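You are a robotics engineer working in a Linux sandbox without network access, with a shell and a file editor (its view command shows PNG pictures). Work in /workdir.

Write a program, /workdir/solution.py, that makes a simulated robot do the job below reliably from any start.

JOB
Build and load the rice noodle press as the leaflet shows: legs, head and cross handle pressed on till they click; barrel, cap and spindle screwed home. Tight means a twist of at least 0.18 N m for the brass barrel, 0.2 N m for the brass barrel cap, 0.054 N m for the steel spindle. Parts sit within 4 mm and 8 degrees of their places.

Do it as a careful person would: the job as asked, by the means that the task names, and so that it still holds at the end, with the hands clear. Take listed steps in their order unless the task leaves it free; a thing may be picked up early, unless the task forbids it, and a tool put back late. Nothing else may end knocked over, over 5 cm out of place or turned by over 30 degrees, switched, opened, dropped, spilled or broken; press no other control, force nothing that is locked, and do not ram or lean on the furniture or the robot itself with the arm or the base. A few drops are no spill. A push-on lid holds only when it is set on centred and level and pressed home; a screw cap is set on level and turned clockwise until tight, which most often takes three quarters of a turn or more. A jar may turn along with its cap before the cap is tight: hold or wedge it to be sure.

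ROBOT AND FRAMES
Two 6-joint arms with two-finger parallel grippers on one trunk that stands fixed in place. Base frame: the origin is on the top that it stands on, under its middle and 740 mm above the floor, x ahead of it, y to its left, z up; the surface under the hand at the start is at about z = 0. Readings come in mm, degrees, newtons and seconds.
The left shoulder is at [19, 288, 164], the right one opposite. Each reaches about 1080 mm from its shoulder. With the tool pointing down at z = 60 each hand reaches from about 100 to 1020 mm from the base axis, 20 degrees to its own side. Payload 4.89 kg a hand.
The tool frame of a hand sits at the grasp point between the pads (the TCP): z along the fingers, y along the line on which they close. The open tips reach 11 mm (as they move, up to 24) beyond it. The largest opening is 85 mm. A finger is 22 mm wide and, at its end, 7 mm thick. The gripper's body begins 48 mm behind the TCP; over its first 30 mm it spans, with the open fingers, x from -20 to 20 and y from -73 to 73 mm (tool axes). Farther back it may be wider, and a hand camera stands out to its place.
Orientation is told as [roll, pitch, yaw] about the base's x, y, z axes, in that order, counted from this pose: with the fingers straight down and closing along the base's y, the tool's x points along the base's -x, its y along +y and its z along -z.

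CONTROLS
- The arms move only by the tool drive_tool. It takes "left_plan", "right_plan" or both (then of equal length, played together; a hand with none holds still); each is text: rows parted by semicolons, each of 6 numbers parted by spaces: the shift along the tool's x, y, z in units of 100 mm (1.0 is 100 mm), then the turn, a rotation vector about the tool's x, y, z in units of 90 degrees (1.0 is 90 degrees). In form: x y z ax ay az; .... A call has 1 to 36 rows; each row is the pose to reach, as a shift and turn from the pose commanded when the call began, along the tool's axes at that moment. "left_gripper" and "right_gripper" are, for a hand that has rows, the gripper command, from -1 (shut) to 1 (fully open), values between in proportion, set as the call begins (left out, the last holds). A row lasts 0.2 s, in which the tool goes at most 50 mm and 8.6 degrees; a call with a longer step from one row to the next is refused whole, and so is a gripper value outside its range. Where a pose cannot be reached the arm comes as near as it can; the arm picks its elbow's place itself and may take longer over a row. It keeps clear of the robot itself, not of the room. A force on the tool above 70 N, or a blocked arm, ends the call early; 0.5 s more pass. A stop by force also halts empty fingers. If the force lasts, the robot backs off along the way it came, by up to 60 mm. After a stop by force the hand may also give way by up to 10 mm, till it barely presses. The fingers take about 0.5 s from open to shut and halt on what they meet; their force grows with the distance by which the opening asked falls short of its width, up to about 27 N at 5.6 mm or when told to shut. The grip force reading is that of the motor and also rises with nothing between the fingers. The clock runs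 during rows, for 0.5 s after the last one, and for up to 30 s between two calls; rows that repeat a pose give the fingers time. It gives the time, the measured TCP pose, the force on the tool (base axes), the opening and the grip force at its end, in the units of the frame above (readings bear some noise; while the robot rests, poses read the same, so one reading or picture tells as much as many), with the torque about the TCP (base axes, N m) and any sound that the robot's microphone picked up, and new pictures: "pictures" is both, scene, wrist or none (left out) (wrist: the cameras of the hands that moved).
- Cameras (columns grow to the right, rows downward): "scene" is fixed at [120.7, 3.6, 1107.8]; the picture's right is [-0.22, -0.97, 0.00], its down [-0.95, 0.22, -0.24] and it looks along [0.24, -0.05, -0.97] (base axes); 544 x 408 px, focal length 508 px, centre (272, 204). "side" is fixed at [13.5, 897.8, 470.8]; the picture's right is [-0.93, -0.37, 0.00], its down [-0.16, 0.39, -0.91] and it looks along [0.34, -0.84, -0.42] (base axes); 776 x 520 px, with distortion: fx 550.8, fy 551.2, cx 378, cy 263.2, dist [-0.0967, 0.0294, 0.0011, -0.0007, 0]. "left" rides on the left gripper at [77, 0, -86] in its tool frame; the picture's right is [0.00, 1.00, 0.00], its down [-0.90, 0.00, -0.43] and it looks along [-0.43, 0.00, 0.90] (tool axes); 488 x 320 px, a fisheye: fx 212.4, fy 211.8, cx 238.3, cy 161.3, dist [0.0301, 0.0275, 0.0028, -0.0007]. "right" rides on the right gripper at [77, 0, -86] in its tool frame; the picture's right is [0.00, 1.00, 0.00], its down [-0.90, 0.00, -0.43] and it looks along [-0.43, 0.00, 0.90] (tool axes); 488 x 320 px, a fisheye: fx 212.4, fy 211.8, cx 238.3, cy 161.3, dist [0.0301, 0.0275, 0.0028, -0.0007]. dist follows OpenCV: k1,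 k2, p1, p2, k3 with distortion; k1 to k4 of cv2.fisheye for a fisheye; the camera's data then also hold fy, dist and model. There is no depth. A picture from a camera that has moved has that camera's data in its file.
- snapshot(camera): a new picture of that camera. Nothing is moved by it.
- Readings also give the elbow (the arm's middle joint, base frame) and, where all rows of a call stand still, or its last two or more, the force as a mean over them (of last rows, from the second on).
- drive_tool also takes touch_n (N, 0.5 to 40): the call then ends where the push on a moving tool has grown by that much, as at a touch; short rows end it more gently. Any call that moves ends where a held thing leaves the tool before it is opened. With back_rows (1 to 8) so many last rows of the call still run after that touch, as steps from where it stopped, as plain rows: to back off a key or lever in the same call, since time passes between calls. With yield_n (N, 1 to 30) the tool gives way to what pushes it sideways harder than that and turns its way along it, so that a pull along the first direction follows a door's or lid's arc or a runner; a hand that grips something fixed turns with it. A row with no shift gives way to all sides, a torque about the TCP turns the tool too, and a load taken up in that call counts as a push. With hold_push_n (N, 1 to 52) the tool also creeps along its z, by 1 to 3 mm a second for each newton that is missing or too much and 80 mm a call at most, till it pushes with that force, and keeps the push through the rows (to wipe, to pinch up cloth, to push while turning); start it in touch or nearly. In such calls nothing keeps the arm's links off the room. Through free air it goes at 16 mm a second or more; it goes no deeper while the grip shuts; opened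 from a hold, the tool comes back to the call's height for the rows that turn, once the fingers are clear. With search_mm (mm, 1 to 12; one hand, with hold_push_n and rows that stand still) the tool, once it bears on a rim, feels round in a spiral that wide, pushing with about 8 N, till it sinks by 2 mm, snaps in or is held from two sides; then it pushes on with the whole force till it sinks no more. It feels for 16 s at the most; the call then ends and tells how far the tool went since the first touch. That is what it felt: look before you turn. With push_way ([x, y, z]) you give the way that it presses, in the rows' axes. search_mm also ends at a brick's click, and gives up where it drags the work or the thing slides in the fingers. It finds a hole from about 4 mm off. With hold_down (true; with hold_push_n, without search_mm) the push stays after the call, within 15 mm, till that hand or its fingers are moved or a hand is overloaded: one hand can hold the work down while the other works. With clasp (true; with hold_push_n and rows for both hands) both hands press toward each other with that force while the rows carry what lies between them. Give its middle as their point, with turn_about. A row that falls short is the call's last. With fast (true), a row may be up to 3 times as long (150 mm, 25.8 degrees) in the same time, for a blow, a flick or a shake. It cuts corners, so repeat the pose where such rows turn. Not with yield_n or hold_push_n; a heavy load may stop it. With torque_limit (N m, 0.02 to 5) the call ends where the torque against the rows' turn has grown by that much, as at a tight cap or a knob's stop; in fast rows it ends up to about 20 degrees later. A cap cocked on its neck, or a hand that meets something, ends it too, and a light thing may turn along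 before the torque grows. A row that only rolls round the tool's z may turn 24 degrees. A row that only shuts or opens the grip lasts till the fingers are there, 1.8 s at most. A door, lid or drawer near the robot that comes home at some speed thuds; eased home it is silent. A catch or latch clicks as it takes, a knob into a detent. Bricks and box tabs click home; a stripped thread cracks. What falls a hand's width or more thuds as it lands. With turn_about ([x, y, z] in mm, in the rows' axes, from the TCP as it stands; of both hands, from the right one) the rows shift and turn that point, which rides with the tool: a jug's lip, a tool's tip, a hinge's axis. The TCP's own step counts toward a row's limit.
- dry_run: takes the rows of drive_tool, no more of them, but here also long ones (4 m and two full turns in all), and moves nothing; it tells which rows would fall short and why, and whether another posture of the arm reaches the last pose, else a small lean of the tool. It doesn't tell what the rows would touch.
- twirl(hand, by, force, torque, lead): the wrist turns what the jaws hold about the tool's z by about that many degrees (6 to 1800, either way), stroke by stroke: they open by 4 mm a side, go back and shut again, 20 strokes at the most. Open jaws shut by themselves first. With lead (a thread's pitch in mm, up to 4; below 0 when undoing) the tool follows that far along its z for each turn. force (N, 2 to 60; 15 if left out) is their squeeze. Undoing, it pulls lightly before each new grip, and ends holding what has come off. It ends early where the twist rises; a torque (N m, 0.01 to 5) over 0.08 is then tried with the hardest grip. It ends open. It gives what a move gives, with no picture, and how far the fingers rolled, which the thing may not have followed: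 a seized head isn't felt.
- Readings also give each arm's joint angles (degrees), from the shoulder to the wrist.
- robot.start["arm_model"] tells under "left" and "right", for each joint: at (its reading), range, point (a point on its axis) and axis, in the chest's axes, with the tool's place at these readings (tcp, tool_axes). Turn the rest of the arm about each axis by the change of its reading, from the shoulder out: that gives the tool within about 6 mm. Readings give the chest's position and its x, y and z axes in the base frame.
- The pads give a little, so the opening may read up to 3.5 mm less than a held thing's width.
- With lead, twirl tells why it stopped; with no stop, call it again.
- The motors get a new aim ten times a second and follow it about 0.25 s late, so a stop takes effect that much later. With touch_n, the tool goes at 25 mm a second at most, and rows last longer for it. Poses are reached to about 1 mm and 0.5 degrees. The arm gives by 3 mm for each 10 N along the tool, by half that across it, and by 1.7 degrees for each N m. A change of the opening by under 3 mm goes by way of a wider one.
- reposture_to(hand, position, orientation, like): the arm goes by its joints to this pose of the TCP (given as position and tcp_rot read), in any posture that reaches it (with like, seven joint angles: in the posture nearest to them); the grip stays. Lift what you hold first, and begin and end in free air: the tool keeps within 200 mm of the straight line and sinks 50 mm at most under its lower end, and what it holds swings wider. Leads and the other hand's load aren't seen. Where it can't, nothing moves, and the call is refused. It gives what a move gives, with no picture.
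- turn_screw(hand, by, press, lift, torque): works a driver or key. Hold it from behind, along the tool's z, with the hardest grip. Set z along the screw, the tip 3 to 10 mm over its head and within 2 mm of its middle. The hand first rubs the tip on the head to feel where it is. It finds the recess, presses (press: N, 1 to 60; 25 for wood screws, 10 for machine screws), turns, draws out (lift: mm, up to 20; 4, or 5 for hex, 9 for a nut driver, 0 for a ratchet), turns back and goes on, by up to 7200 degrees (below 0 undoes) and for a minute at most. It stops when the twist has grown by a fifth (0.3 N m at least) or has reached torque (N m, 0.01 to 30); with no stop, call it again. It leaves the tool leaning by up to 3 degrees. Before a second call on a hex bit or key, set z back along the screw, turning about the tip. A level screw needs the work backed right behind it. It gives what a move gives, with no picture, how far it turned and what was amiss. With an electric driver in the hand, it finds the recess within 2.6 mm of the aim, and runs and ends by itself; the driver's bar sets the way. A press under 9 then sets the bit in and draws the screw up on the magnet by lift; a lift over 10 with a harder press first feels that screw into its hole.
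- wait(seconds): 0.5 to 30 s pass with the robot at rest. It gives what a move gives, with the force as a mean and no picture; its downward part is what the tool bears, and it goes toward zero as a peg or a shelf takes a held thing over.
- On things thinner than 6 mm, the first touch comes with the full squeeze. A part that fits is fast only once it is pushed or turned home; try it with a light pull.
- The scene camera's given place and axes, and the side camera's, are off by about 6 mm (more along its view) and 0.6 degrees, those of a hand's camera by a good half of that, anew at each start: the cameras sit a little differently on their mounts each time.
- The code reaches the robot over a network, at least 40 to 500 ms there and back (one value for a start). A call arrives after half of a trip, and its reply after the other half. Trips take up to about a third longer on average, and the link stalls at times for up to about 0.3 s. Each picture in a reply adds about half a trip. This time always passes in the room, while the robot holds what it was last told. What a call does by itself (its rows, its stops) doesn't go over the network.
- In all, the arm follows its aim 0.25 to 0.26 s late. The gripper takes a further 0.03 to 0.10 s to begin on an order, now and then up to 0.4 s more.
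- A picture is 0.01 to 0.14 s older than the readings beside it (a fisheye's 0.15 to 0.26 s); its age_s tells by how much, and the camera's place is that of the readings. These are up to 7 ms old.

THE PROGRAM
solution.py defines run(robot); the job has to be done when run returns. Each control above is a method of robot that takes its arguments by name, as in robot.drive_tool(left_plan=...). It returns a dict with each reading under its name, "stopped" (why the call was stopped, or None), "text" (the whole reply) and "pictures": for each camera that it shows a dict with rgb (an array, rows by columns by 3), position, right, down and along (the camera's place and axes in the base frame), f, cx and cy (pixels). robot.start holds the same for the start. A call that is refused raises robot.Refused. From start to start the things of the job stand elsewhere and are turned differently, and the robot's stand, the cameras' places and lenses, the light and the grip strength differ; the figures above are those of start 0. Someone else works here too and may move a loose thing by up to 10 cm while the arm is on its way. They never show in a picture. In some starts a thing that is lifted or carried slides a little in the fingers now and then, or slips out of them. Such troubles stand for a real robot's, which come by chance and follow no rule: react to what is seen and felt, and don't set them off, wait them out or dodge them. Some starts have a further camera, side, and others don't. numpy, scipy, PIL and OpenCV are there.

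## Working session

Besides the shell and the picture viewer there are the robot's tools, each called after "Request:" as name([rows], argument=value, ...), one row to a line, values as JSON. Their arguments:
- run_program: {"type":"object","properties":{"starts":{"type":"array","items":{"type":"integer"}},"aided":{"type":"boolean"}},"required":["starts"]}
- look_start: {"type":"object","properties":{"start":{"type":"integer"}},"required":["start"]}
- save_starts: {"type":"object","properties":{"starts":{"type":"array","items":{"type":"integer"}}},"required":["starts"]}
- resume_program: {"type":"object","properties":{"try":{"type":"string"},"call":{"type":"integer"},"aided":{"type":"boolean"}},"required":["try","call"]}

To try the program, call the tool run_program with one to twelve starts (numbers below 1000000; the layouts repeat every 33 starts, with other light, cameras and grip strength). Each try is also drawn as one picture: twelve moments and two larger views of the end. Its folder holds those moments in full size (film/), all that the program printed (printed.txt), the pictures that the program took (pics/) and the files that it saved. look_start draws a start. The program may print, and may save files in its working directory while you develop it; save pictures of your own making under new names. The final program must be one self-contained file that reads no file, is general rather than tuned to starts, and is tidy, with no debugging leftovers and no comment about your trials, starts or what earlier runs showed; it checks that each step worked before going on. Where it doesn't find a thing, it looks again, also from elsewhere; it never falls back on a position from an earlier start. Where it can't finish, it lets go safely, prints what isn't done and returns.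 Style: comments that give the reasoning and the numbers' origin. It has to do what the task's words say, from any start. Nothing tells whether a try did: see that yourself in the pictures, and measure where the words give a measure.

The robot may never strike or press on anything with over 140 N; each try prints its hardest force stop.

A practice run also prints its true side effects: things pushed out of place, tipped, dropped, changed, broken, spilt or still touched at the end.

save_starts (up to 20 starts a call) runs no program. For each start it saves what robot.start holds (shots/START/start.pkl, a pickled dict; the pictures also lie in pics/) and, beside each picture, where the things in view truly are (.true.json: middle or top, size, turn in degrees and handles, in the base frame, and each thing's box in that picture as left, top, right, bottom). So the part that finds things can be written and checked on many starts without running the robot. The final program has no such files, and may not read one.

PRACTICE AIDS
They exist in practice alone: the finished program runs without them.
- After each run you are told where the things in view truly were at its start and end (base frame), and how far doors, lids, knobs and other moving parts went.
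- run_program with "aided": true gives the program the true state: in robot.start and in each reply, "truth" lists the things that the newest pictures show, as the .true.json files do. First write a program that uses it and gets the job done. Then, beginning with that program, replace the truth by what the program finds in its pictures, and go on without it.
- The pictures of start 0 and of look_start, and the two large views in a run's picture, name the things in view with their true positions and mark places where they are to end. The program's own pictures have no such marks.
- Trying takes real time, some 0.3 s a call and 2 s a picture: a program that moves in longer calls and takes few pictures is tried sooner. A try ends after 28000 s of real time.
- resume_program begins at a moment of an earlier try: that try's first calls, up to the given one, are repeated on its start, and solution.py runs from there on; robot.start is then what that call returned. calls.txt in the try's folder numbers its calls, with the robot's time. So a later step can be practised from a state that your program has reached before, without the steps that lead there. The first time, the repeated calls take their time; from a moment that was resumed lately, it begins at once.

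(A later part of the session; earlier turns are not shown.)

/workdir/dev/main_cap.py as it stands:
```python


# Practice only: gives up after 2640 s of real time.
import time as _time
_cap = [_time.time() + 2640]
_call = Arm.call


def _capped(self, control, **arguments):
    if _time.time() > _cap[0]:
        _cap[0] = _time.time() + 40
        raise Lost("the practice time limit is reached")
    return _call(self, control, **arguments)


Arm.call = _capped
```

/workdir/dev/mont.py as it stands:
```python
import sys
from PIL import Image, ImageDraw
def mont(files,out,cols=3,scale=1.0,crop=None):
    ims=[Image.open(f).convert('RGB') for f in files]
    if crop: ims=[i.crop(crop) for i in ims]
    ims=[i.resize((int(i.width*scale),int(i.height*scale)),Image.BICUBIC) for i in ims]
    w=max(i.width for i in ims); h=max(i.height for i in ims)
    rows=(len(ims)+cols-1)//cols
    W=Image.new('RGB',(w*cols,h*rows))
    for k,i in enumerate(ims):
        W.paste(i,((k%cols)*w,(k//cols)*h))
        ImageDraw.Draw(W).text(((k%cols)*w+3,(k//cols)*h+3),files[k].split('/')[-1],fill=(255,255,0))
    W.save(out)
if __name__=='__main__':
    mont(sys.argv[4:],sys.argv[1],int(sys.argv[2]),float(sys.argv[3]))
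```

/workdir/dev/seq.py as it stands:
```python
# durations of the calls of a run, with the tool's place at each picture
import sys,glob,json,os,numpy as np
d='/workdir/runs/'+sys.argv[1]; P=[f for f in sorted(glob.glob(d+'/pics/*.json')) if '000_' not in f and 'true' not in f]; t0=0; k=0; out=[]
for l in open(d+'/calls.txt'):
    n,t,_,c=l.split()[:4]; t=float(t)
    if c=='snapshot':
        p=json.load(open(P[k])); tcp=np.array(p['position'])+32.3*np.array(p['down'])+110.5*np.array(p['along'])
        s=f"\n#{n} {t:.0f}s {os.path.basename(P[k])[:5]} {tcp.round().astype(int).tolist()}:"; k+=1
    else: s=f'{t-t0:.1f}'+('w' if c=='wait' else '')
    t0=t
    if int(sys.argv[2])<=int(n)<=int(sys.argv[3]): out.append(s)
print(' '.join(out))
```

Request:
run_program(starts=[1024,1025,1026,1027,1028,1029,1030,1031,1032,1033])

```text
start 1024: the program ran to its end; ended at 949 s after 473 calls; force stops 0; side effects: none; picture: runs/045_start1024/film.png
truly, at the start (base frame, mm): noodle press base middle [312.0, -130.0, 11.0], turned -81.0 degrees; noodle dish middle [333.0, 71.0, 21.0], turned -54.0 degrees; pierced brass disc middle [238.0, -300.0, 23.0], turned -90.0 degrees; rice dough roll middle [179.0, -369.0, 17.0], turned -176.0 degrees; wooden piston middle [189.0, -481.0, 21.0], turned 35.0 degrees; steel leg middle [427.0, 215.0, 50.0], turned -91.0 degrees; steel leg middle [426.0, 145.0, 50.0], turned -91.0 degrees; steel leg middle [425.0, 75.0, 50.0], turned -91.0 degrees; three-armed press head middle [170.0, 89.0, 17.0], turned -173.0 degrees; brass barrel middle [392.0, -502.0, 46.0], turned 102.0 degrees; brass barrel cap middle [412.0, -337.0, 23.0], turned -115.0 degrees; steel spindle middle [464.0, -506.0, 32.0], turned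 -32.0 degrees; cross handle middle [323.0, -445.0, 27.0], turned -90.0 degrees; noodle press leaflet middle [614.0, -111.0, 133.0], turned -92.0 degrees; press frame board middle [336.0, 166.0, 12.0], turned -91.0 degrees
truly, at the end (base frame, mm): noodle press base middle [312.0, -130.0, 11.0], turned -81.0 degrees; noodle dish middle [312.0, -128.0, 19.0], turned -60.0 degrees; pierced brass disc middle [312.0, -130.0, 83.0], turned -101.0 degrees; rice dough roll middle [313.0, -128.0, 103.0], turned 128.0 degrees; wooden piston middle [313.0, -129.0, 133.0], turned 30.0 degrees; steel leg middle [286.0, -197.0, 47.0], turned -94.0 degrees; steel leg middle [267.0, -73.0, 47.0], turned -103.0 degrees; steel leg middle [383.0, -119.0, 47.0], turned -93.0 degrees; three-armed press head middle [305.0, -146.0, 85.0], turned 158.0 degrees; brass barrel middle [312.0, -130.0, 120.0], turned 133.0 degrees; brass barrel cap middle [312.0, -130.0, 156.0], turned -92.0 degrees; steel spindle middle [312.0, -130.0, 179.0], turned 21.0 degrees; cross handle middle [312.0, -130.0, 209.0], turned -22.0 degrees

start 1025: the program ran to its end; ended at 1056 s after 516 calls; force stops 0; side effects: none; picture: runs/045_start1025/film.png
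truly, at the start (base frame, mm): noodle press base middle [301.0, 38.0, 11.0], turned -92.0 degrees; noodle dish middle [207.0, 272.0, 20.0], turned 136.0 degrees; pierced brass disc middle [241.0, -160.0, 23.0], turned -88.0 degrees; rice dough roll middle [174.0, -353.0, 17.0], turned 84.0 degrees; wooden piston middle [416.0, -333.0, 25.0], turned 21.0 degrees; steel leg middle [426.0, 368.0, 50.0], turned -88.0 degrees; steel leg middle [429.0, 298.0, 50.0], turned -88.0 degrees; steel leg middle [432.0, 228.0, 50.0], turned -88.0 degrees; three-armed press head middle [257.0, 454.0, 24.0], turned -33.0 degrees; brass barrel middle [148.0, -178.0, 34.0], turned -122.0 degrees; brass barrel cap middle [259.0, -243.0, 23.0], turned -150.0 degrees; steel spindle middle [468.0, -67.0, 32.0], turned 51.0 degrees; cross handle middle [332.0, -301.0, 27.0], turned -88.0 degrees; noodle press leaflet middle [637.0, 38.0, 133.0], turned -84.0 degrees; press barrel board middle [335.0, -246.0, 17.0], turned -88.0 degrees
truly, at the end (base frame, mm): noodle press base middle [301.0, 38.0, 11.0], turned -92.0 degrees; noodle dish middle [302.0, 39.0, 19.0], turned 175.0 degrees; pierced brass disc middle [301.0, 38.0, 83.0], turned -80.0 degrees; rice dough roll middle [303.0, 40.0, 103.0], turned -70.0 degrees; wooden piston middle [302.0, 37.0, 133.0], turned 36.0 degrees; steel leg middle [263.0, -23.0, 47.0], turned -133.0 degrees; steel leg middle [267.0, 101.0, 47.0], turned -119.0 degrees; steel leg middle [373.0, 36.0, 47.0], turned -102.0 degrees; three-armed press head middle [319.0, 37.0, 85.0], turned -92.0 degrees; brass barrel middle [301.0, 38.0, 120.0], turned -141.0 degrees; brass barrel cap middle [301.0, 38.0, 156.0], turned -153.0 degrees; steel spindle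 middle [301.0, 38.0, 179.0], turned 63.0 degrees; cross handle middle [301.0, 38.0, 209.0], turned -95.0 degrees

start 1026: the program ran to its end; ended at 1205 s after 550 calls; force stops 0; side effects: none; picture: runs/045_start1026/film.png
truly, at the start (base frame, mm): noodle press base middle [245.0, 78.0, 11.0], turned -83.0 degrees; noodle dish middle [179.0, 287.0, 21.0], turned -118.0 degrees; pierced brass disc middle [189.0, -96.0, 23.0], turned -95.0 degrees; rice dough roll middle [331.0, -321.0, 29.0], turned 55.0 degrees; wooden piston middle [159.0, -324.0, 21.0], turned 3.0 degrees; steel leg middle [361.0, 413.0, 50.0], turned -95.0 degrees; steel leg middle [354.0, 344.0, 50.0], turned -95.0 degrees; steel leg middle [347.0, 274.0, 50.0], turned -95.0 degrees; three-armed press head middle [230.0, 455.0, 24.0], turned 33.0 degrees; brass barrel middle [373.0, -171.0, 46.0], turned 88.0 degrees; brass barrel cap middle [166.0, -218.0, 23.0], turned -126.0 degrees; steel spindle middle [418.0, -23.0, 32.0], turned -5.0 degrees; cross handle middle [261.0, -248.0, 27.0], turned -95.0 degrees; noodle press leaflet middle [569.0, 51.0, 133.0], turned -89.0 degrees; press barrel board middle [270.0, -193.0, 17.0], turned -95.0 degrees
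truly, at the end (base frame, mm): noodle press base middle [244.0, 79.0, 11.0], turned -83.0 degrees; noodle dish middle [244.0, 80.0, 19.0], turned -82.0 degrees; pierced brass disc middle [244.0, 79.0, 83.0], turned -87.0 degrees; rice dough roll middle [245.0, 79.0, 103.0], turned 103.0 degrees; wooden piston middle [245.0, 78.0, 133.0], turned 19.0 degrees; steel leg middle [216.0, 12.0, 47.0], turned -156.0 degrees; steel leg middle [201.0, 136.0, 47.0], turned -138.0 degrees; steel leg middle [316.0, 87.0, 47.0], turned -111.0 degrees; three-armed press head middle [234.0, 93.0, 85.0], turned 36.0 degrees; brass barrel middle [244.0, 79.0, 120.0], turned 93.0 degrees; brass barrel cap middle [244.0, 79.0, 156.0], turned -118.0 degrees; steel spindle middle [244.0, 79.0, 179.0], turned 0.0 degrees; cross handle middle [244.0, 79.0, 209.0], turned -142.0 degrees

start 1027: the program ran to its end; ended at 977 s after 498 calls; force stops 0; side effects: none; picture: runs/045_start1027/film.png
truly, at the start (base frame, mm): noodle press base middle [317.0, 46.0, 11.0], turned -89.0 degrees; noodle dish middle [207.0, 218.0, 21.0], turned 111.0 degrees; pierced brass disc middle [238.0, -150.0, 23.0], turned -90.0 degrees; rice dough roll middle [207.0, -207.0, 29.0], turned -178.0 degrees; wooden piston middle [500.0, -236.0, 13.0], turned -86.0 degrees; steel leg middle [418.0, 360.0, 50.0], turned -90.0 degrees; steel leg middle [418.0, 290.0, 50.0], turned -90.0 degrees; steel leg middle [418.0, 220.0, 50.0], turned -90.0 degrees; three-armed press head middle [297.0, 443.0, 24.0], turned -93.0 degrees; brass barrel middle [409.0, -365.0, 46.0], turned 131.0 degrees; brass barrel cap middle [151.0, -312.0, 11.0], turned -57.0 degrees; steel spindle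 middle [477.0, -140.0, 32.0], turned -24.0 degrees; cross handle middle [323.0, -295.0, 27.0], turned -90.0 degrees; noodle press leaflet middle [604.0, 140.0, 133.0], turned -97.0 degrees; press frame board middle [328.0, 310.0, 12.0], turned -90.0 degrees; press barrel board middle [328.0, -240.0, 17.0], turned -90.0 degrees
truly, at the end (base frame, mm): noodle press base middle [317.0, 46.0, 11.0], turned -89.0 degrees; noodle dish middle [316.0, 46.0, 19.0], turned 98.0 degrees; pierced brass disc middle [319.0, 46.0, 83.0], turned -90.0 degrees; rice dough roll middle [318.0, 47.0, 103.0], turned -165.0 degrees; wooden piston middle [318.0, 46.0, 133.0], turned -69.0 degrees; steel leg middle [282.0, -17.0, 47.0], turned -130.0 degrees; steel leg middle [280.0, 108.0, 47.0], turned -114.0 degrees; steel leg middle [389.0, 47.0, 47.0], turned -110.0 degrees; three-armed press head middle [335.0, 46.0, 85.0], turned -90.0 degrees; brass barrel middle [317.0, 46.0, 120.0], turned 159.0 degrees; brass barrel cap middle [317.0, 46.0, 156.0], turned 123.0 degrees; steel spindle middle [317.0, 46.0, 179.0], turned -8.0 degrees; cross handle middle [317.0, 46.0, 209.0], turned -89.0 degrees

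start 1028: the program ran to its end; ended at 892 s after 479 calls; force stops 0; side effects: none; picture: runs/045_start1028/film.png
truly, at the start (base frame, mm): noodle press base middle [337.0, 11.0, 11.0], turned -94.0 degrees; noodle dish middle [224.0, 237.0, 19.0], turned 142.0 degrees; pierced brass disc middle [237.0, -189.0, 23.0], turned -81.0 degrees; rice dough roll middle [214.0, -425.0, 17.0], turned -106.0 degrees; wooden piston middle [421.0, -152.0, 25.0], turned -24.0 degrees; steel leg middle [450.0, 382.0, 50.0], turned -89.0 degrees; steel leg middle [452.0, 312.0, 50.0], turned -89.0 degrees; steel leg middle [454.0, 242.0, 50.0], turned -89.0 degrees; three-armed press head middle [232.0, 459.0, 24.0], turned 118.0 degrees; brass barrel middle [507.0, -281.0, 34.0], turned 115.0 degrees; brass barrel cap middle [345.0, -427.0, 11.0], turned 103.0 degrees; steel spindle middle [147.0, -149.0, 32.0], turned 80.0 degrees; cross handle middle [344.0, -318.0, 27.0], turned -81.0 degrees; noodle press leaflet middle [648.0, 19.0, 133.0], turned -88.0 degrees; press barrel board middle [340.0, -263.0, 17.0], turned -81.0 degrees; press frame board middle [362.0, 330.0, 12.0], turned -89.0 degrees
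truly, at the end (base frame, mm): noodle press base middle [336.0, 12.0, 11.0], turned -95.0 degrees; noodle dish middle [336.0, 14.0, 19.0], turned -157.0 degrees; pierced brass disc middle [337.0, 12.0, 83.0], turned -84.0 degrees; rice dough roll middle [337.0, 15.0, 103.0], turned -113.0 degrees; wooden piston middle [336.0, 13.0, 133.0], turned -15.0 degrees; steel leg middle [296.0, -47.0, 47.0], turned -128.0 degrees; steel leg middle [305.0, 77.0, 47.0], turned -134.0 degrees; steel leg middle [408.0, 6.0, 47.0], turned -106.0 degrees; three-armed press head middle [326.0, -3.0, 85.0], turned 145.0 degrees; brass barrel middle [336.0, 12.0, 120.0], turned 122.0 degrees; brass barrel cap middle [336.0, 12.0, 156.0], turned -157.0 degrees; steel spindle middle [336.0, 12.0, 179.0], turned 119.0 degrees; cross handle middle [336.0, 12.0, 209.0], turned -94.0 degrees

start 1029: the program ran to its end; ended at 939 s after 456 calls; force stops 0; side effects: none; picture: runs/045_start1029/film.png
truly, at the start (base frame, mm): noodle press base middle [347.0, 19.0, 11.0], turned -88.0 degrees; noodle dish middle [220.0, 227.0, 21.0], turned 21.0 degrees; pierced brass disc middle [252.0, -174.0, 23.0], turned -86.0 degrees; rice dough roll middle [502.0, -287.0, 17.0], turned 137.0 degrees; wooden piston middle [270.0, -271.0, 25.0], turned 88.0 degrees; steel leg middle [428.0, 357.0, 50.0], turned -88.0 degrees; steel leg middle [430.0, 287.0, 50.0], turned -88.0 degrees; steel leg middle [432.0, 217.0, 50.0], turned -88.0 degrees; three-armed press head middle [228.0, 406.0, 24.0], turned 89.0 degrees; brass barrel middle [337.0, -209.0, 46.0], turned 45.0 degrees; brass barrel cap middle [305.0, -429.0, 11.0], turned -57.0 degrees; steel spindle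 middle [210.0, -246.0, 32.0], turned 59.0 degrees; cross handle middle [346.0, -313.0, 27.0], turned -86.0 degrees; noodle press leaflet middle [636.0, 89.0, 133.0], turned -91.0 degrees; press barrel board middle [348.0, -258.0, 17.0], turned -86.0 degrees; press frame board middle [339.0, 304.0, 12.0], turned -88.0 degrees
truly, at the end (base frame, mm): noodle press base middle [347.0, 19.0, 11.0], turned -88.0 degrees; noodle dish middle [347.0, 19.0, 19.0], turned -5.0 degrees; pierced brass disc middle [347.0, 19.0, 83.0], turned -91.0 degrees; rice dough roll middle [346.0, 20.0, 103.0], turned 133.0 degrees; wooden piston middle [347.0, 20.0, 133.0], turned 90.0 degrees; steel leg middle [314.0, -44.0, 47.0], turned -131.0 degrees; steel leg middle [309.0, 80.0, 47.0], turned -106.0 degrees; steel leg middle [419.0, 22.0, 47.0], turned -100.0 degrees; three-armed press head middle [339.0, 4.0, 85.0], turned 152.0 degrees; brass barrel middle [347.0, 19.0, 120.0], turned 28.0 degrees; brass barrel cap middle [347.0, 19.0, 156.0], turned -39.0 degrees; steel spindle middle [347.0, 19.0, 179.0], turned 61.0 degrees; cross handle middle [347.0, 19.0, 209.0], turned -87.0 degrees

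start 1030: the program ran to its end; ended at 955 s after 475 calls; force stops 0; side effects: none; picture: runs/045_start1030/film.png
truly, at the start (base frame, mm): noodle press base middle [275.0, 28.0, 11.0], turned -97.0 degrees; noodle dish middle [90.0, 225.0, 9.0], turned -95.0 degrees; pierced brass disc middle [193.0, -171.0, 23.0], turned -83.0 degrees; rice dough roll middle [403.0, -224.0, 29.0], turned 148.0 degrees; wooden piston middle [257.0, -169.0, 25.0], turned 86.0 degrees; steel leg middle [375.0, 358.0, 50.0], turned -91.0 degrees; steel leg middle [374.0, 288.0, 50.0], turned -91.0 degrees; steel leg middle [373.0, 218.0, 50.0], turned -91.0 degrees; three-armed press head middle [278.0, 471.0, 24.0], turned 3.0 degrees; brass barrel middle [91.0, -302.0, 34.0], turned -92.0 degrees; brass barrel cap middle [100.0, -148.0, 11.0], turned -92.0 degrees; steel spindle middle [336.0, -263.0, 44.0], turned -7.0 degrees; cross handle middle [295.0, -304.0, 27.0], turned -83.0 degrees; noodle press leaflet middle [569.0, 27.0, 133.0], turned -88.0 degrees; press barrel board middle [293.0, -249.0, 17.0], turned -83.0 degrees
truly, at the end (base frame, mm): noodle press base middle [275.0, 28.0, 11.0], turned -97.0 degrees; noodle dish middle [274.0, 28.0, 19.0], turned -101.0 degrees; pierced brass disc middle [275.0, 27.0, 83.0], turned -86.0 degrees; rice dough roll middle [276.0, 30.0, 103.0], turned 163.0 degrees; wooden piston middle [275.0, 28.0, 133.0], turned 95.0 degrees; steel leg middle [346.0, 19.0, 47.0], turned -121.0 degrees; steel leg middle [232.0, -30.0, 47.0], turned -136.0 degrees; steel leg middle [247.0, 94.0, 47.0], turned -112.0 degrees; three-armed press head middle [268.0, 44.0, 85.0], turned 23.0 degrees; brass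 barrel middle [275.0, 28.0, 120.0], turned -119.0 degrees; brass barrel cap middle [275.0, 28.0, 156.0], turned -41.0 degrees; steel spindle middle [275.0, 28.0, 179.0], turned 17.0 degrees; cross handle middle [275.0, 28.0, 209.0], turned -96.0 degrees

start 1031: the program ran to its end; ended at 1246 s after 555 calls; force stops 0; side effects: none; picture: runs/045_start1031/film.png
truly, at the start (base frame, mm): noodle press base middle [304.0, 22.0, 11.0], turned -90.0 degrees; noodle dish middle [205.0, 186.0, 21.0], turned -174.0 degrees; pierced brass disc middle [212.0, -169.0, 23.0], turned -86.0 degrees; rice dough roll middle [500.0, -304.0, 17.0], turned -108.0 degrees; wooden piston middle [155.0, -295.0, 13.0], turned 17.0 degrees; steel leg middle [407.0, 339.0, 50.0], turned -90.0 degrees; steel leg middle [407.0, 269.0, 50.0], turned -90.0 degrees; steel leg middle [407.0, 199.0, 50.0], turned -90.0 degrees; three-armed press head middle [293.0, 368.0, 24.0], turned -63.0 degrees; brass barrel middle [221.0, -447.0, 25.0], turned -2.0 degrees; brass barrel cap middle [394.0, -169.0, 23.0], turned 17.0 degrees; steel spindle middle [444.0, -233.0, 32.0], turned 176.0 degrees; cross handle middle [307.0, -307.0, 27.0], turned -86.0 degrees; noodle press leaflet middle [612.0, 60.0, 133.0], turned -87.0 degrees; press barrel board middle [308.0, -252.0, 17.0], turned -86.0 degrees
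truly, at the end (base frame, mm): noodle press base middle [304.0, 22.0, 11.0], turned -90.0 degrees; noodle dish middle [304.0, 20.0, 19.0], turned -172.0 degrees; pierced brass disc middle [304.0, 21.0, 83.0], turned -79.0 degrees; rice dough roll middle [305.0, 19.0, 103.0], turned -109.0 degrees; wooden piston middle [304.0, 21.0, 133.0], turned 22.0 degrees; steel leg middle [376.0, 22.0, 47.0], turned -120.0 degrees; steel leg middle [269.0, -41.0, 47.0], turned -117.0 degrees; steel leg middle [268.0, 84.0, 47.0], turned -100.0 degrees; three-armed press head middle [322.0, 22.0, 85.0], turned -90.0 degrees; brass barrel middle [304.0, 22.0, 120.0], turned -156.0 degrees; brass barrel cap middle [304.0, 22.0, 156.0], turned -1.0 degrees; steel spindle middle [304.0, 22.0, 179.0], turned -170.0 degrees; cross handle middle [304.0, 22.0, 209.0], turned -89.0 degrees

start 1032: the program ran to its end; ended at 968 s after 462 calls; force stops 0; side effects: none; picture: runs/045_start1032/film.png
truly, at the start (base frame, mm): noodle press base middle [299.0, 25.0, 11.0], turned -86.0 degrees; noodle dish middle [243.0, 217.0, 21.0], turned 123.0 degrees; pierced brass disc middle [240.0, -138.0, 23.0], turned -90.0 degrees; rice dough roll middle [340.0, -189.0, 29.0], turned 66.0 degrees; wooden piston middle [168.0, -250.0, 13.0], turned 53.0 degrees; steel leg middle [445.0, 373.0, 50.0], turned -87.0 degrees; steel leg middle [449.0, 303.0, 50.0], turned -87.0 degrees; steel leg middle [453.0, 233.0, 50.0], turned -87.0 degrees; three-armed press head middle [244.0, 405.0, 24.0], turned -127.0 degrees; brass barrel middle [148.0, -159.0, 34.0], turned 149.0 degrees; brass barrel cap middle [254.0, -310.0, 23.0], turned 113.0 degrees; steel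 spindle middle [170.0, -322.0, 32.0], turned -85.0 degrees; cross handle middle [324.0, -283.0, 27.0], turned -90.0 degrees; noodle press leaflet middle [646.0, -1.0, 133.0], turned -87.0 degrees; press barrel board middle [329.0, -228.0, 17.0], turned -90.0 degrees; press frame board middle [358.0, 318.0, 12.0], turned -87.0 degrees
truly, at the end (base frame, mm): noodle press base middle [299.0, 25.0, 11.0], turned -87.0 degrees; noodle dish middle [299.0, 26.0, 19.0], turned 114.0 degrees; pierced brass disc middle [300.0, 25.0, 83.0], turned -87.0 degrees; rice dough roll middle [299.0, 25.0, 103.0], turned 56.0 degrees; wooden piston middle [299.0, 26.0, 133.0], turned 56.0 degrees; steel leg middle [267.0, -39.0, 47.0], turned -124.0 degrees; steel leg middle [260.0, 85.0, 47.0], turned -101.0 degrees; steel leg middle [371.0, 29.0, 47.0], turned -99.0 degrees; three-armed press head middle [317.0, 26.0, 85.0], turned -87.0 degrees; brass barrel middle [299.0, 25.0, 120.0], turned 131.0 degrees; brass barrel cap middle [299.0, 25.0, 156.0], turned 115.0 degrees; steel spindle middle [299.0, 25.0, 179.0], turned -82.0 degrees; cross handle middle [299.0, 25.0, 209.0], turned -86.0 degrees

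start 1033: the program ran to its end; ended at 1117 s after 536 calls; force stops 0; side effects: none; picture: runs/045_start1033/film.png
truly, at the start (base frame, mm): noodle press base middle [323.0, 17.0, 11.0], turned -100.0 degrees; noodle dish middle [179.0, 275.0, 17.0], turned 170.0 degrees; pierced brass disc middle [238.0, -150.0, 23.0], turned -90.0 degrees; rice dough roll middle [317.0, -178.0, 29.0], turned 63.0 degrees; wooden piston middle [188.0, -251.0, 21.0], turned -38.0 degrees; steel leg middle [421.0, 356.0, 50.0], turned -93.0 degrees; steel leg middle [417.0, 286.0, 50.0], turned -93.0 degrees; steel leg middle [413.0, 216.0, 50.0], turned -93.0 degrees; three-armed press head middle [302.0, 431.0, 24.0], turned 56.0 degrees; brass barrel middle [449.0, -183.0, 46.0], turned 28.0 degrees; brass barrel cap middle [417.0, -337.0, 23.0], turned 91.0 degrees; steel spindle middle [208.0, -395.0, 32.0], turned 169.0 degrees; cross handle middle [323.0, -295.0, 27.0], turned -90.0 degrees; noodle press leaflet middle [645.0, 44.0, 133.0], turned -86.0 degrees; press frame board middle [328.0, 311.0, 12.0], turned -93.0 degrees; press barrel board middle [328.0, -240.0, 17.0], turned -90.0 degrees
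truly, at the end (base frame, mm): noodle press base middle [323.0, 18.0, 11.0], turned -101.0 degrees; noodle dish middle [324.0, 18.0, 19.0], turned -156.0 degrees; pierced brass disc middle [324.0, 18.0, 83.0], turned -90.0 degrees; rice dough roll middle [326.0, 16.0, 103.0], turned 60.0 degrees; wooden piston middle [324.0, 17.0, 133.0], turned -29.0 degrees; steel leg middle [394.0, 4.0, 47.0], turned -19.0 degrees; steel leg middle [277.0, -37.0, 47.0], turned -134.0 degrees; steel leg middle [299.0, 86.0, 47.0], turned -106.0 degrees; three-armed press head middle [318.0, 35.0, 85.0], turned 19.0 degrees; brass barrel middle [323.0, 18.0, 120.0], turned 29.0 degrees; brass barrel cap middle [323.0, 18.0, 156.0], turned 80.0 degrees; steel spindle middle [323.0, 18.0, 179.0], turned 174.0 degrees; cross handle middle [323.0, 18.0, 209.0], turned -98.0 degrees
```

```bash
cd /workdir && cp dev/final_045.py solution.py; diff solution.py runs/045_start1024/solution.py | grep -c '^<'; for r in runs/045_*; do echo "$(basename $r| cut -c10-) $(tail -1 $r/calls.txt | cut -d' ' -f1,2) pics $(ls $r/pics | grep -c png) $(cat $r/printed.txt)"; done
```

```text
0
1024 473 948.5 pics 67 
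1025 516 1055.8 pics 60 
1026 550 1204.4 pics 71 
1027 498 977.2 pics 57 
1028 479 891.6 pics 62 
1029 456 939.0 pics 57 
1030 475 954.9 pics 58 
1031 555 1245.5 pics 65 
1032 462 968.0 pics 57 
1033 536 1117.0 pics 73 
```

```bash
cd /workdir && for s in 1024 1025 1026 1028 1030 1031 1033; do echo "== $s"; python3 dev/seq.py 045_start$s 40 999 | grep '^#' | sed 's/:.*//; s/^#[0-9]* [0-9]*s //; s/, /,/g' | tr '\n' ' '; echo; done; cmp solution.py dev/final_045.py && python3 -c "import solution; print('ok')"; tail -18 solution.py
```

```text
== 1024
057_l [383,-119,126] 064_l [384,-119,138] 067_l [426,145,144] 075_l [268,-74,125] 082_l [266,-74,138] 085_l [426,214,143] 093_l [287,-197,125] 100_l [286,-198,141] 102_l [359,161,102] 111_l [333,-79,90] 117_l [347,-43,102] 120_l [312,-130,125] 122_l [170,104,126] 124_l [256,138,125] 127_l [159,99,104] 136_l [313,-129,153] 143_l [312,-131,171] 146_r [259,-290,109] 156_r [316,-129,161] 165_r [334,-120,188] 167_r [392,-503,147] 176_r [312,-129,205] 228_r [313,-130,220] 245_r [220,-349,103] 254_r [321,-132,239] 261_r [354,-145,240] 263_r [285,-119,246] 266_r [218,-431,125] 268_r [275,-514,124] 270_r [227,-501,100] 280_r [326,-134,226] 288_r [386,-159,206] 304_r [415,-337,107] 312_r [397,-337,178] 314_r [463,-424,144] 316_r [444,-338,125] 318_r [391,-346,125] 320_r [413,-338,107] 328_r [312,-129,222] 371_r [313,-129,236] 382_r [463,-506,136] 392_r [311,-129,277] 456_r [313,-130,280] 476_r [323,-445,116] 485_r [311,-127,282] 495_r [309,-128,297] 
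== 1025
059_l [372,36,126] 067_l [372,36,136] 070_l [430,297,144] 082_l [266,101,126] 089_l [265,102,141] 091_l [425,369,145] 101_l [263,-23,125] 111_l [265,-25,142] 113_l [229,254,124] 116_l [188,256,125] 118_l [267,256,125] 126_l [348,64,86] 133_l [383,79,98] 135_l [302,38,124] 138_l [271,438,108] 147_l [303,36,152] 154_l [311,20,170] 172_r [238,-162,110] 183_r [299,38,161] 192_r [302,40,188] 194_r [177,-150,126] 202_r [306,43,203] 263_r [303,36,221] 284_r [213,-332,102] 295_r [297,30,240] 306_r [275,-8,235] 308_r [287,65,246] 310_r [416,-333,118] 317_r [302,39,233] 326_r [299,36,247] 328_r [259,-243,107] 336_r [302,39,223] 384_r [302,38,236] 394_r [469,-67,134] 403_r [304,40,276] 468_r [302,37,281] 526_r [333,-304,117] 534_r [303,39,281] 542_r [302,37,295] 
== 1026
061_l [315,89,126] 064_l [314,89,146] 075_l [315,87,161] 077_l [353,345,142] 089_l [200,136,126] 098_l [200,136,142] 101_l [361,414,142] 111_l [217,12,124] 121_l [216,12,136] 124_l [270,311,100] 134_l [290,112,89] 137_l [298,340,103] 144_l [261,323,190] 147_l [205,210,156] 149_l [326,367,102] 159_l [282,121,89] 168_l [302,152,101] 170_l [244,80,124] 173_l [281,441,101] 184_l [250,81,152] 193_l [285,85,162] 205_l [186,-96,113] 217_l [179,-81,174] 219_l [288,-96,140] 221_l [212,-116,124] 223_l [186,-74,125] 225_l [190,-96,112] 234_l [246,81,161] 242_l [243,84,186] 244_l [232,4,151] 247_r [371,-173,148] 256_r [244,80,205] 313_r [245,77,218] 333_r [333,-321,125] 343_r [244,82,242] 352_r [244,79,248] 354_r [205,-246,125] 356_r [251,-323,127] 358_r [212,-306,93] 367_r [250,89,226] 376_r [290,140,208] 378_r [208,-230,99] 389_r [250,79,222] 439_r [243,79,237] 458_r [416,-24,135] 467_r [244,78,278] 533_r [244,77,281] 552_r [264,-185,90] 562_r [255,86,277] 572_r [293,119,272] 
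== 1028
058_l [410,6,124] 069_l [407,7,138] 071_l [452,311,143] 080_l [305,78,124] 089_l [307,77,142] 091_l [453,383,144] 103_l [295,-46,125] 112_l [296,-48,137] 115_l [249,219,126] 117_l [201,228,125] 120_l [293,252,119] 130_l [356,63,86] 140_l [370,99,97] 142_l [335,12,124] 146_l [267,477,107] 157_l [340,16,152] 167_l [347,30,166] 170_r [233,-187,112] 179_r [338,14,163] 188_r [336,11,188] 190_r [505,-280,137] 201_r [335,13,203] 249_r [336,12,218] 252_r [255,-414,98] 261_r [345,12,235] 269_r [380,22,240] 271_r [420,-150,119] 279_r [335,12,232] 286_r [338,16,247] 288_r [346,-424,95] 299_r [336,14,223] 309_r [336,12,222] 319_r [337,13,223] 367_r [335,13,235] 379_l [147,-127,133] 390_l [334,15,276] 465_l [336,12,279] 467_l [394,62,250] 483_r [341,-313,115] 493_r [334,18,283] 502_r [335,14,293] 
== 1030
058_l [247,95,125] 069_l [246,95,140] 071_l [374,288,144] 080_l [232,-29,125] 088_l [233,-30,141] 090_l [376,358,144] 102_l [347,19,124] 112_l [347,19,137] 115_l [115,134,90] 124_l [284,-27,89] 134_l [288,-65,100] 137_l [275,28,124] 139_l [295,465,106] 147_l [279,30,152] 156_l [288,42,169] 174_r [212,-156,111] 184_r [279,32,164] 193_r [295,41,187] 196_r [253,26,186] 198_r [93,-232,94] 208_r [277,36,200] 261_r [276,28,219] 281_r [405,-223,126] 288_r [277,26,242] 298_r [275,26,247] 300_r [257,-170,119] 307_r [275,27,235] 317_r [278,27,247] 320_l [105,-127,90] 328_l [271,31,221] 380_l [275,28,235] 396_r [337,-264,146] 407_r [276,25,276] 472_r [275,28,280] 483_r [296,-304,115] 490_r [276,25,283] 499_r [275,25,297] 
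== 1031
061_l [266,83,124] 072_l [268,85,141] 075_l [407,271,144] 083_l [266,-41,124] 094_l [269,-40,136] 096_l [411,340,144] 107_l [376,22,126] 118_l [379,22,140] 120_l [208,92,102] 130_l [307,-34,88] 140_l [306,-72,99] 143_l [303,22,125] 145_l [300,364,109] 154_l [307,21,152] 164_l [325,15,169] 168_r [229,-154,110] 178_r [309,25,164] 187_r [321,38,190] 190_r [265,-410,126] 192_r [245,-428,127] 194_r [250,-436,126] 196_r [250,-436,126] 198_r [307,-414,127] 203_l [244,-442,104] 214_l [308,6,164] 269_l [304,23,219] 290_r [502,-304,115] 301_r [485,-302,173] 303_r [517,-208,139] 305_r [558,-344,112] 315_r [307,23,242] 324_r [321,38,246] 327_r [214,-280,82] 336_r [315,24,230] 347_r [366,40,225] 362_r [394,-168,106] 370_r [307,21,225] 420_r [304,22,237] 431_r [441,-231,135] 441_r [304,18,277] 509_r [303,21,280] 528_r [305,-306,115] 538_r [304,19,281] 545_r [305,20,295] 
== 1033
061_l [300,87,125] 072_l [299,86,137] 075_l [417,286,144] 086_l [277,-37,126] 093_l [277,-37,137] 095_l [421,357,145] 109_l [400,18,156] 112_l [456,58,124] 114_l [377,-11,149] 117_l [395,8,151] 119_l [392,-18,148] 121_l [397,2,175] 123_l [383,115,141] 126_l [438,129,124] 128_l [486,212,124] 131_l [419,67,79] 139_l [375,9,116] 149_l [317,19,94] 151_l [166,249,124] 153_l [134,196,124] 156_l [248,251,115] 163_l [374,37,86] 173_l [411,44,99] 176_l [324,19,125] 178_l [338,425,109] 187_l [327,15,152] 197_l [342,9,164] 200_r [239,-150,111] 209_r [324,18,161] 219_r [324,18,188] 221_r [449,-183,147] 231_r [323,17,205] 310_r [324,16,219] 330_r [317,-176,126] 337_r [324,17,243] 347_r [327,18,247] 349_r [191,-252,124] 351_r [275,-281,125] 353_r [194,-205,100] 363_r [331,26,231] 371_r [365,66,227] 373_r [419,-336,108] 380_r [325,16,222] 391_r [325,18,223] 398_r [325,17,223] 448_r [323,19,236] 459_r [253,-393,124] 467_r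 [333,18,273] 528_r [324,17,280] 547_r [324,-294,114] 555_r [326,17,282] 562_r [325,16,294] 
ok
            raise Trouble("by the sounds, a clicked joint is still loose")
        if self.unsure:
            raise Trouble(f"the fingers slid on the {' and the '.join(self.unsure)} short of tight")


def run(robot):
    job = Job(robot)
    try:
        job.build()
    except Exception as trouble:  # whatever it is, the hands are to be left empty and clear
        missing = [name for name in LEAFLET_ORDER if name not in job.built]
        print(f"Not done: {trouble}. Not yet in the press: {', '.join(missing) or 'nothing'}.")
        with contextlib.suppress(Trouble):
            if any(arm.load for arm in job.arms):
                job.free_hands(missing[0], isinstance(trouble, Slipped))
    for arm in job.arms:
        with contextlib.suppress(Trouble):
            arm.park()
```

View /workdir/runs/045_start1033/film.png

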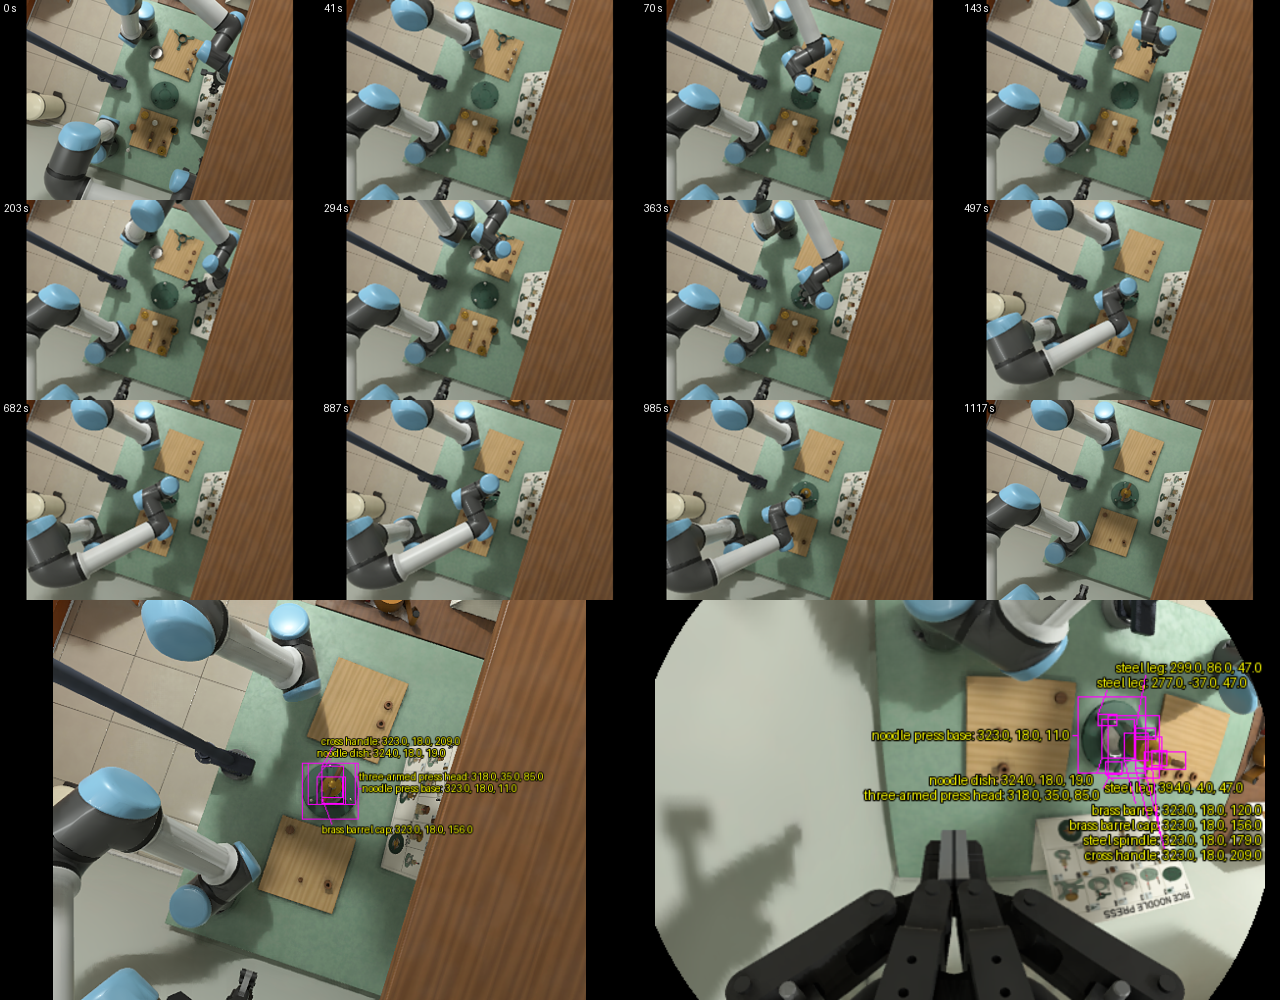

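```bash
cd /workdir && R=runs/045_start; python3 dev/mont.py /tmp/m2.png 3 1 ${R}1024/pics/312_right.png ${R}1026/pics/134_left.png ${R}1026/pics/217_left.png ${R}1031/pics/301_right.png ${R}1033/pics/109_left.png ${R}1033/pics/126_left.png
```

```text
(no output)
```

View /tmp/m2.png

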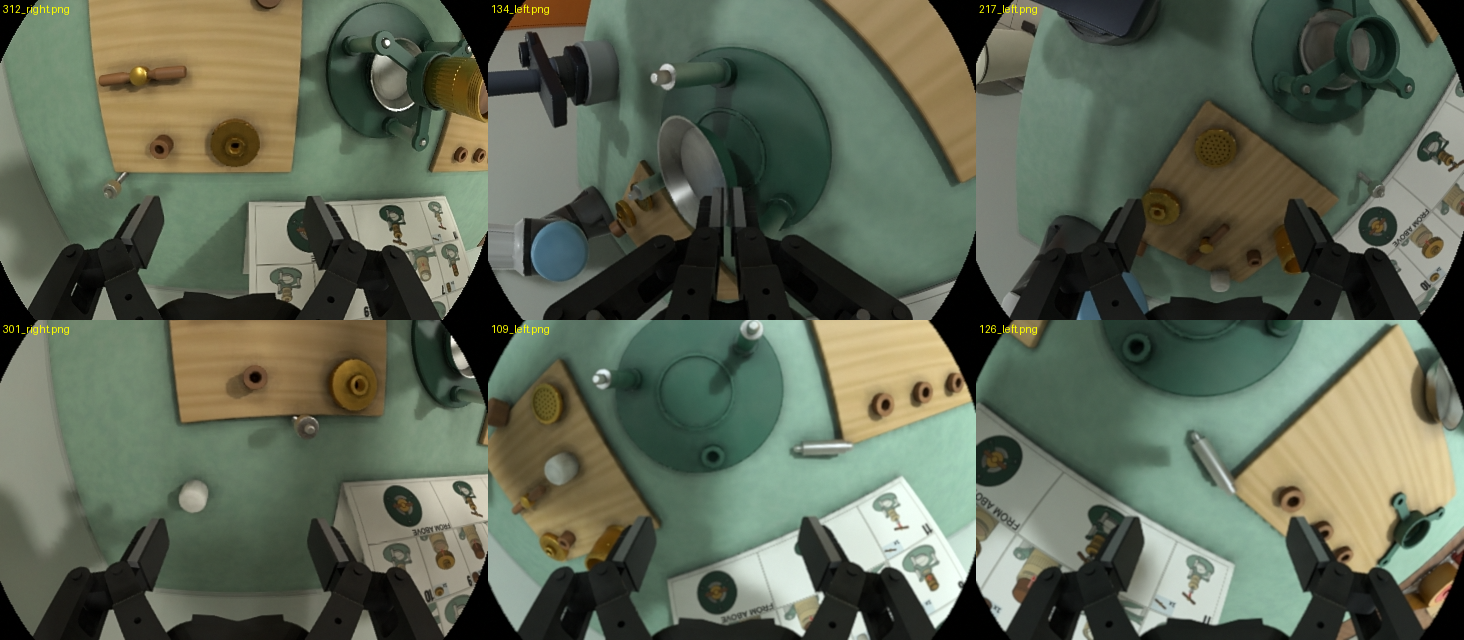

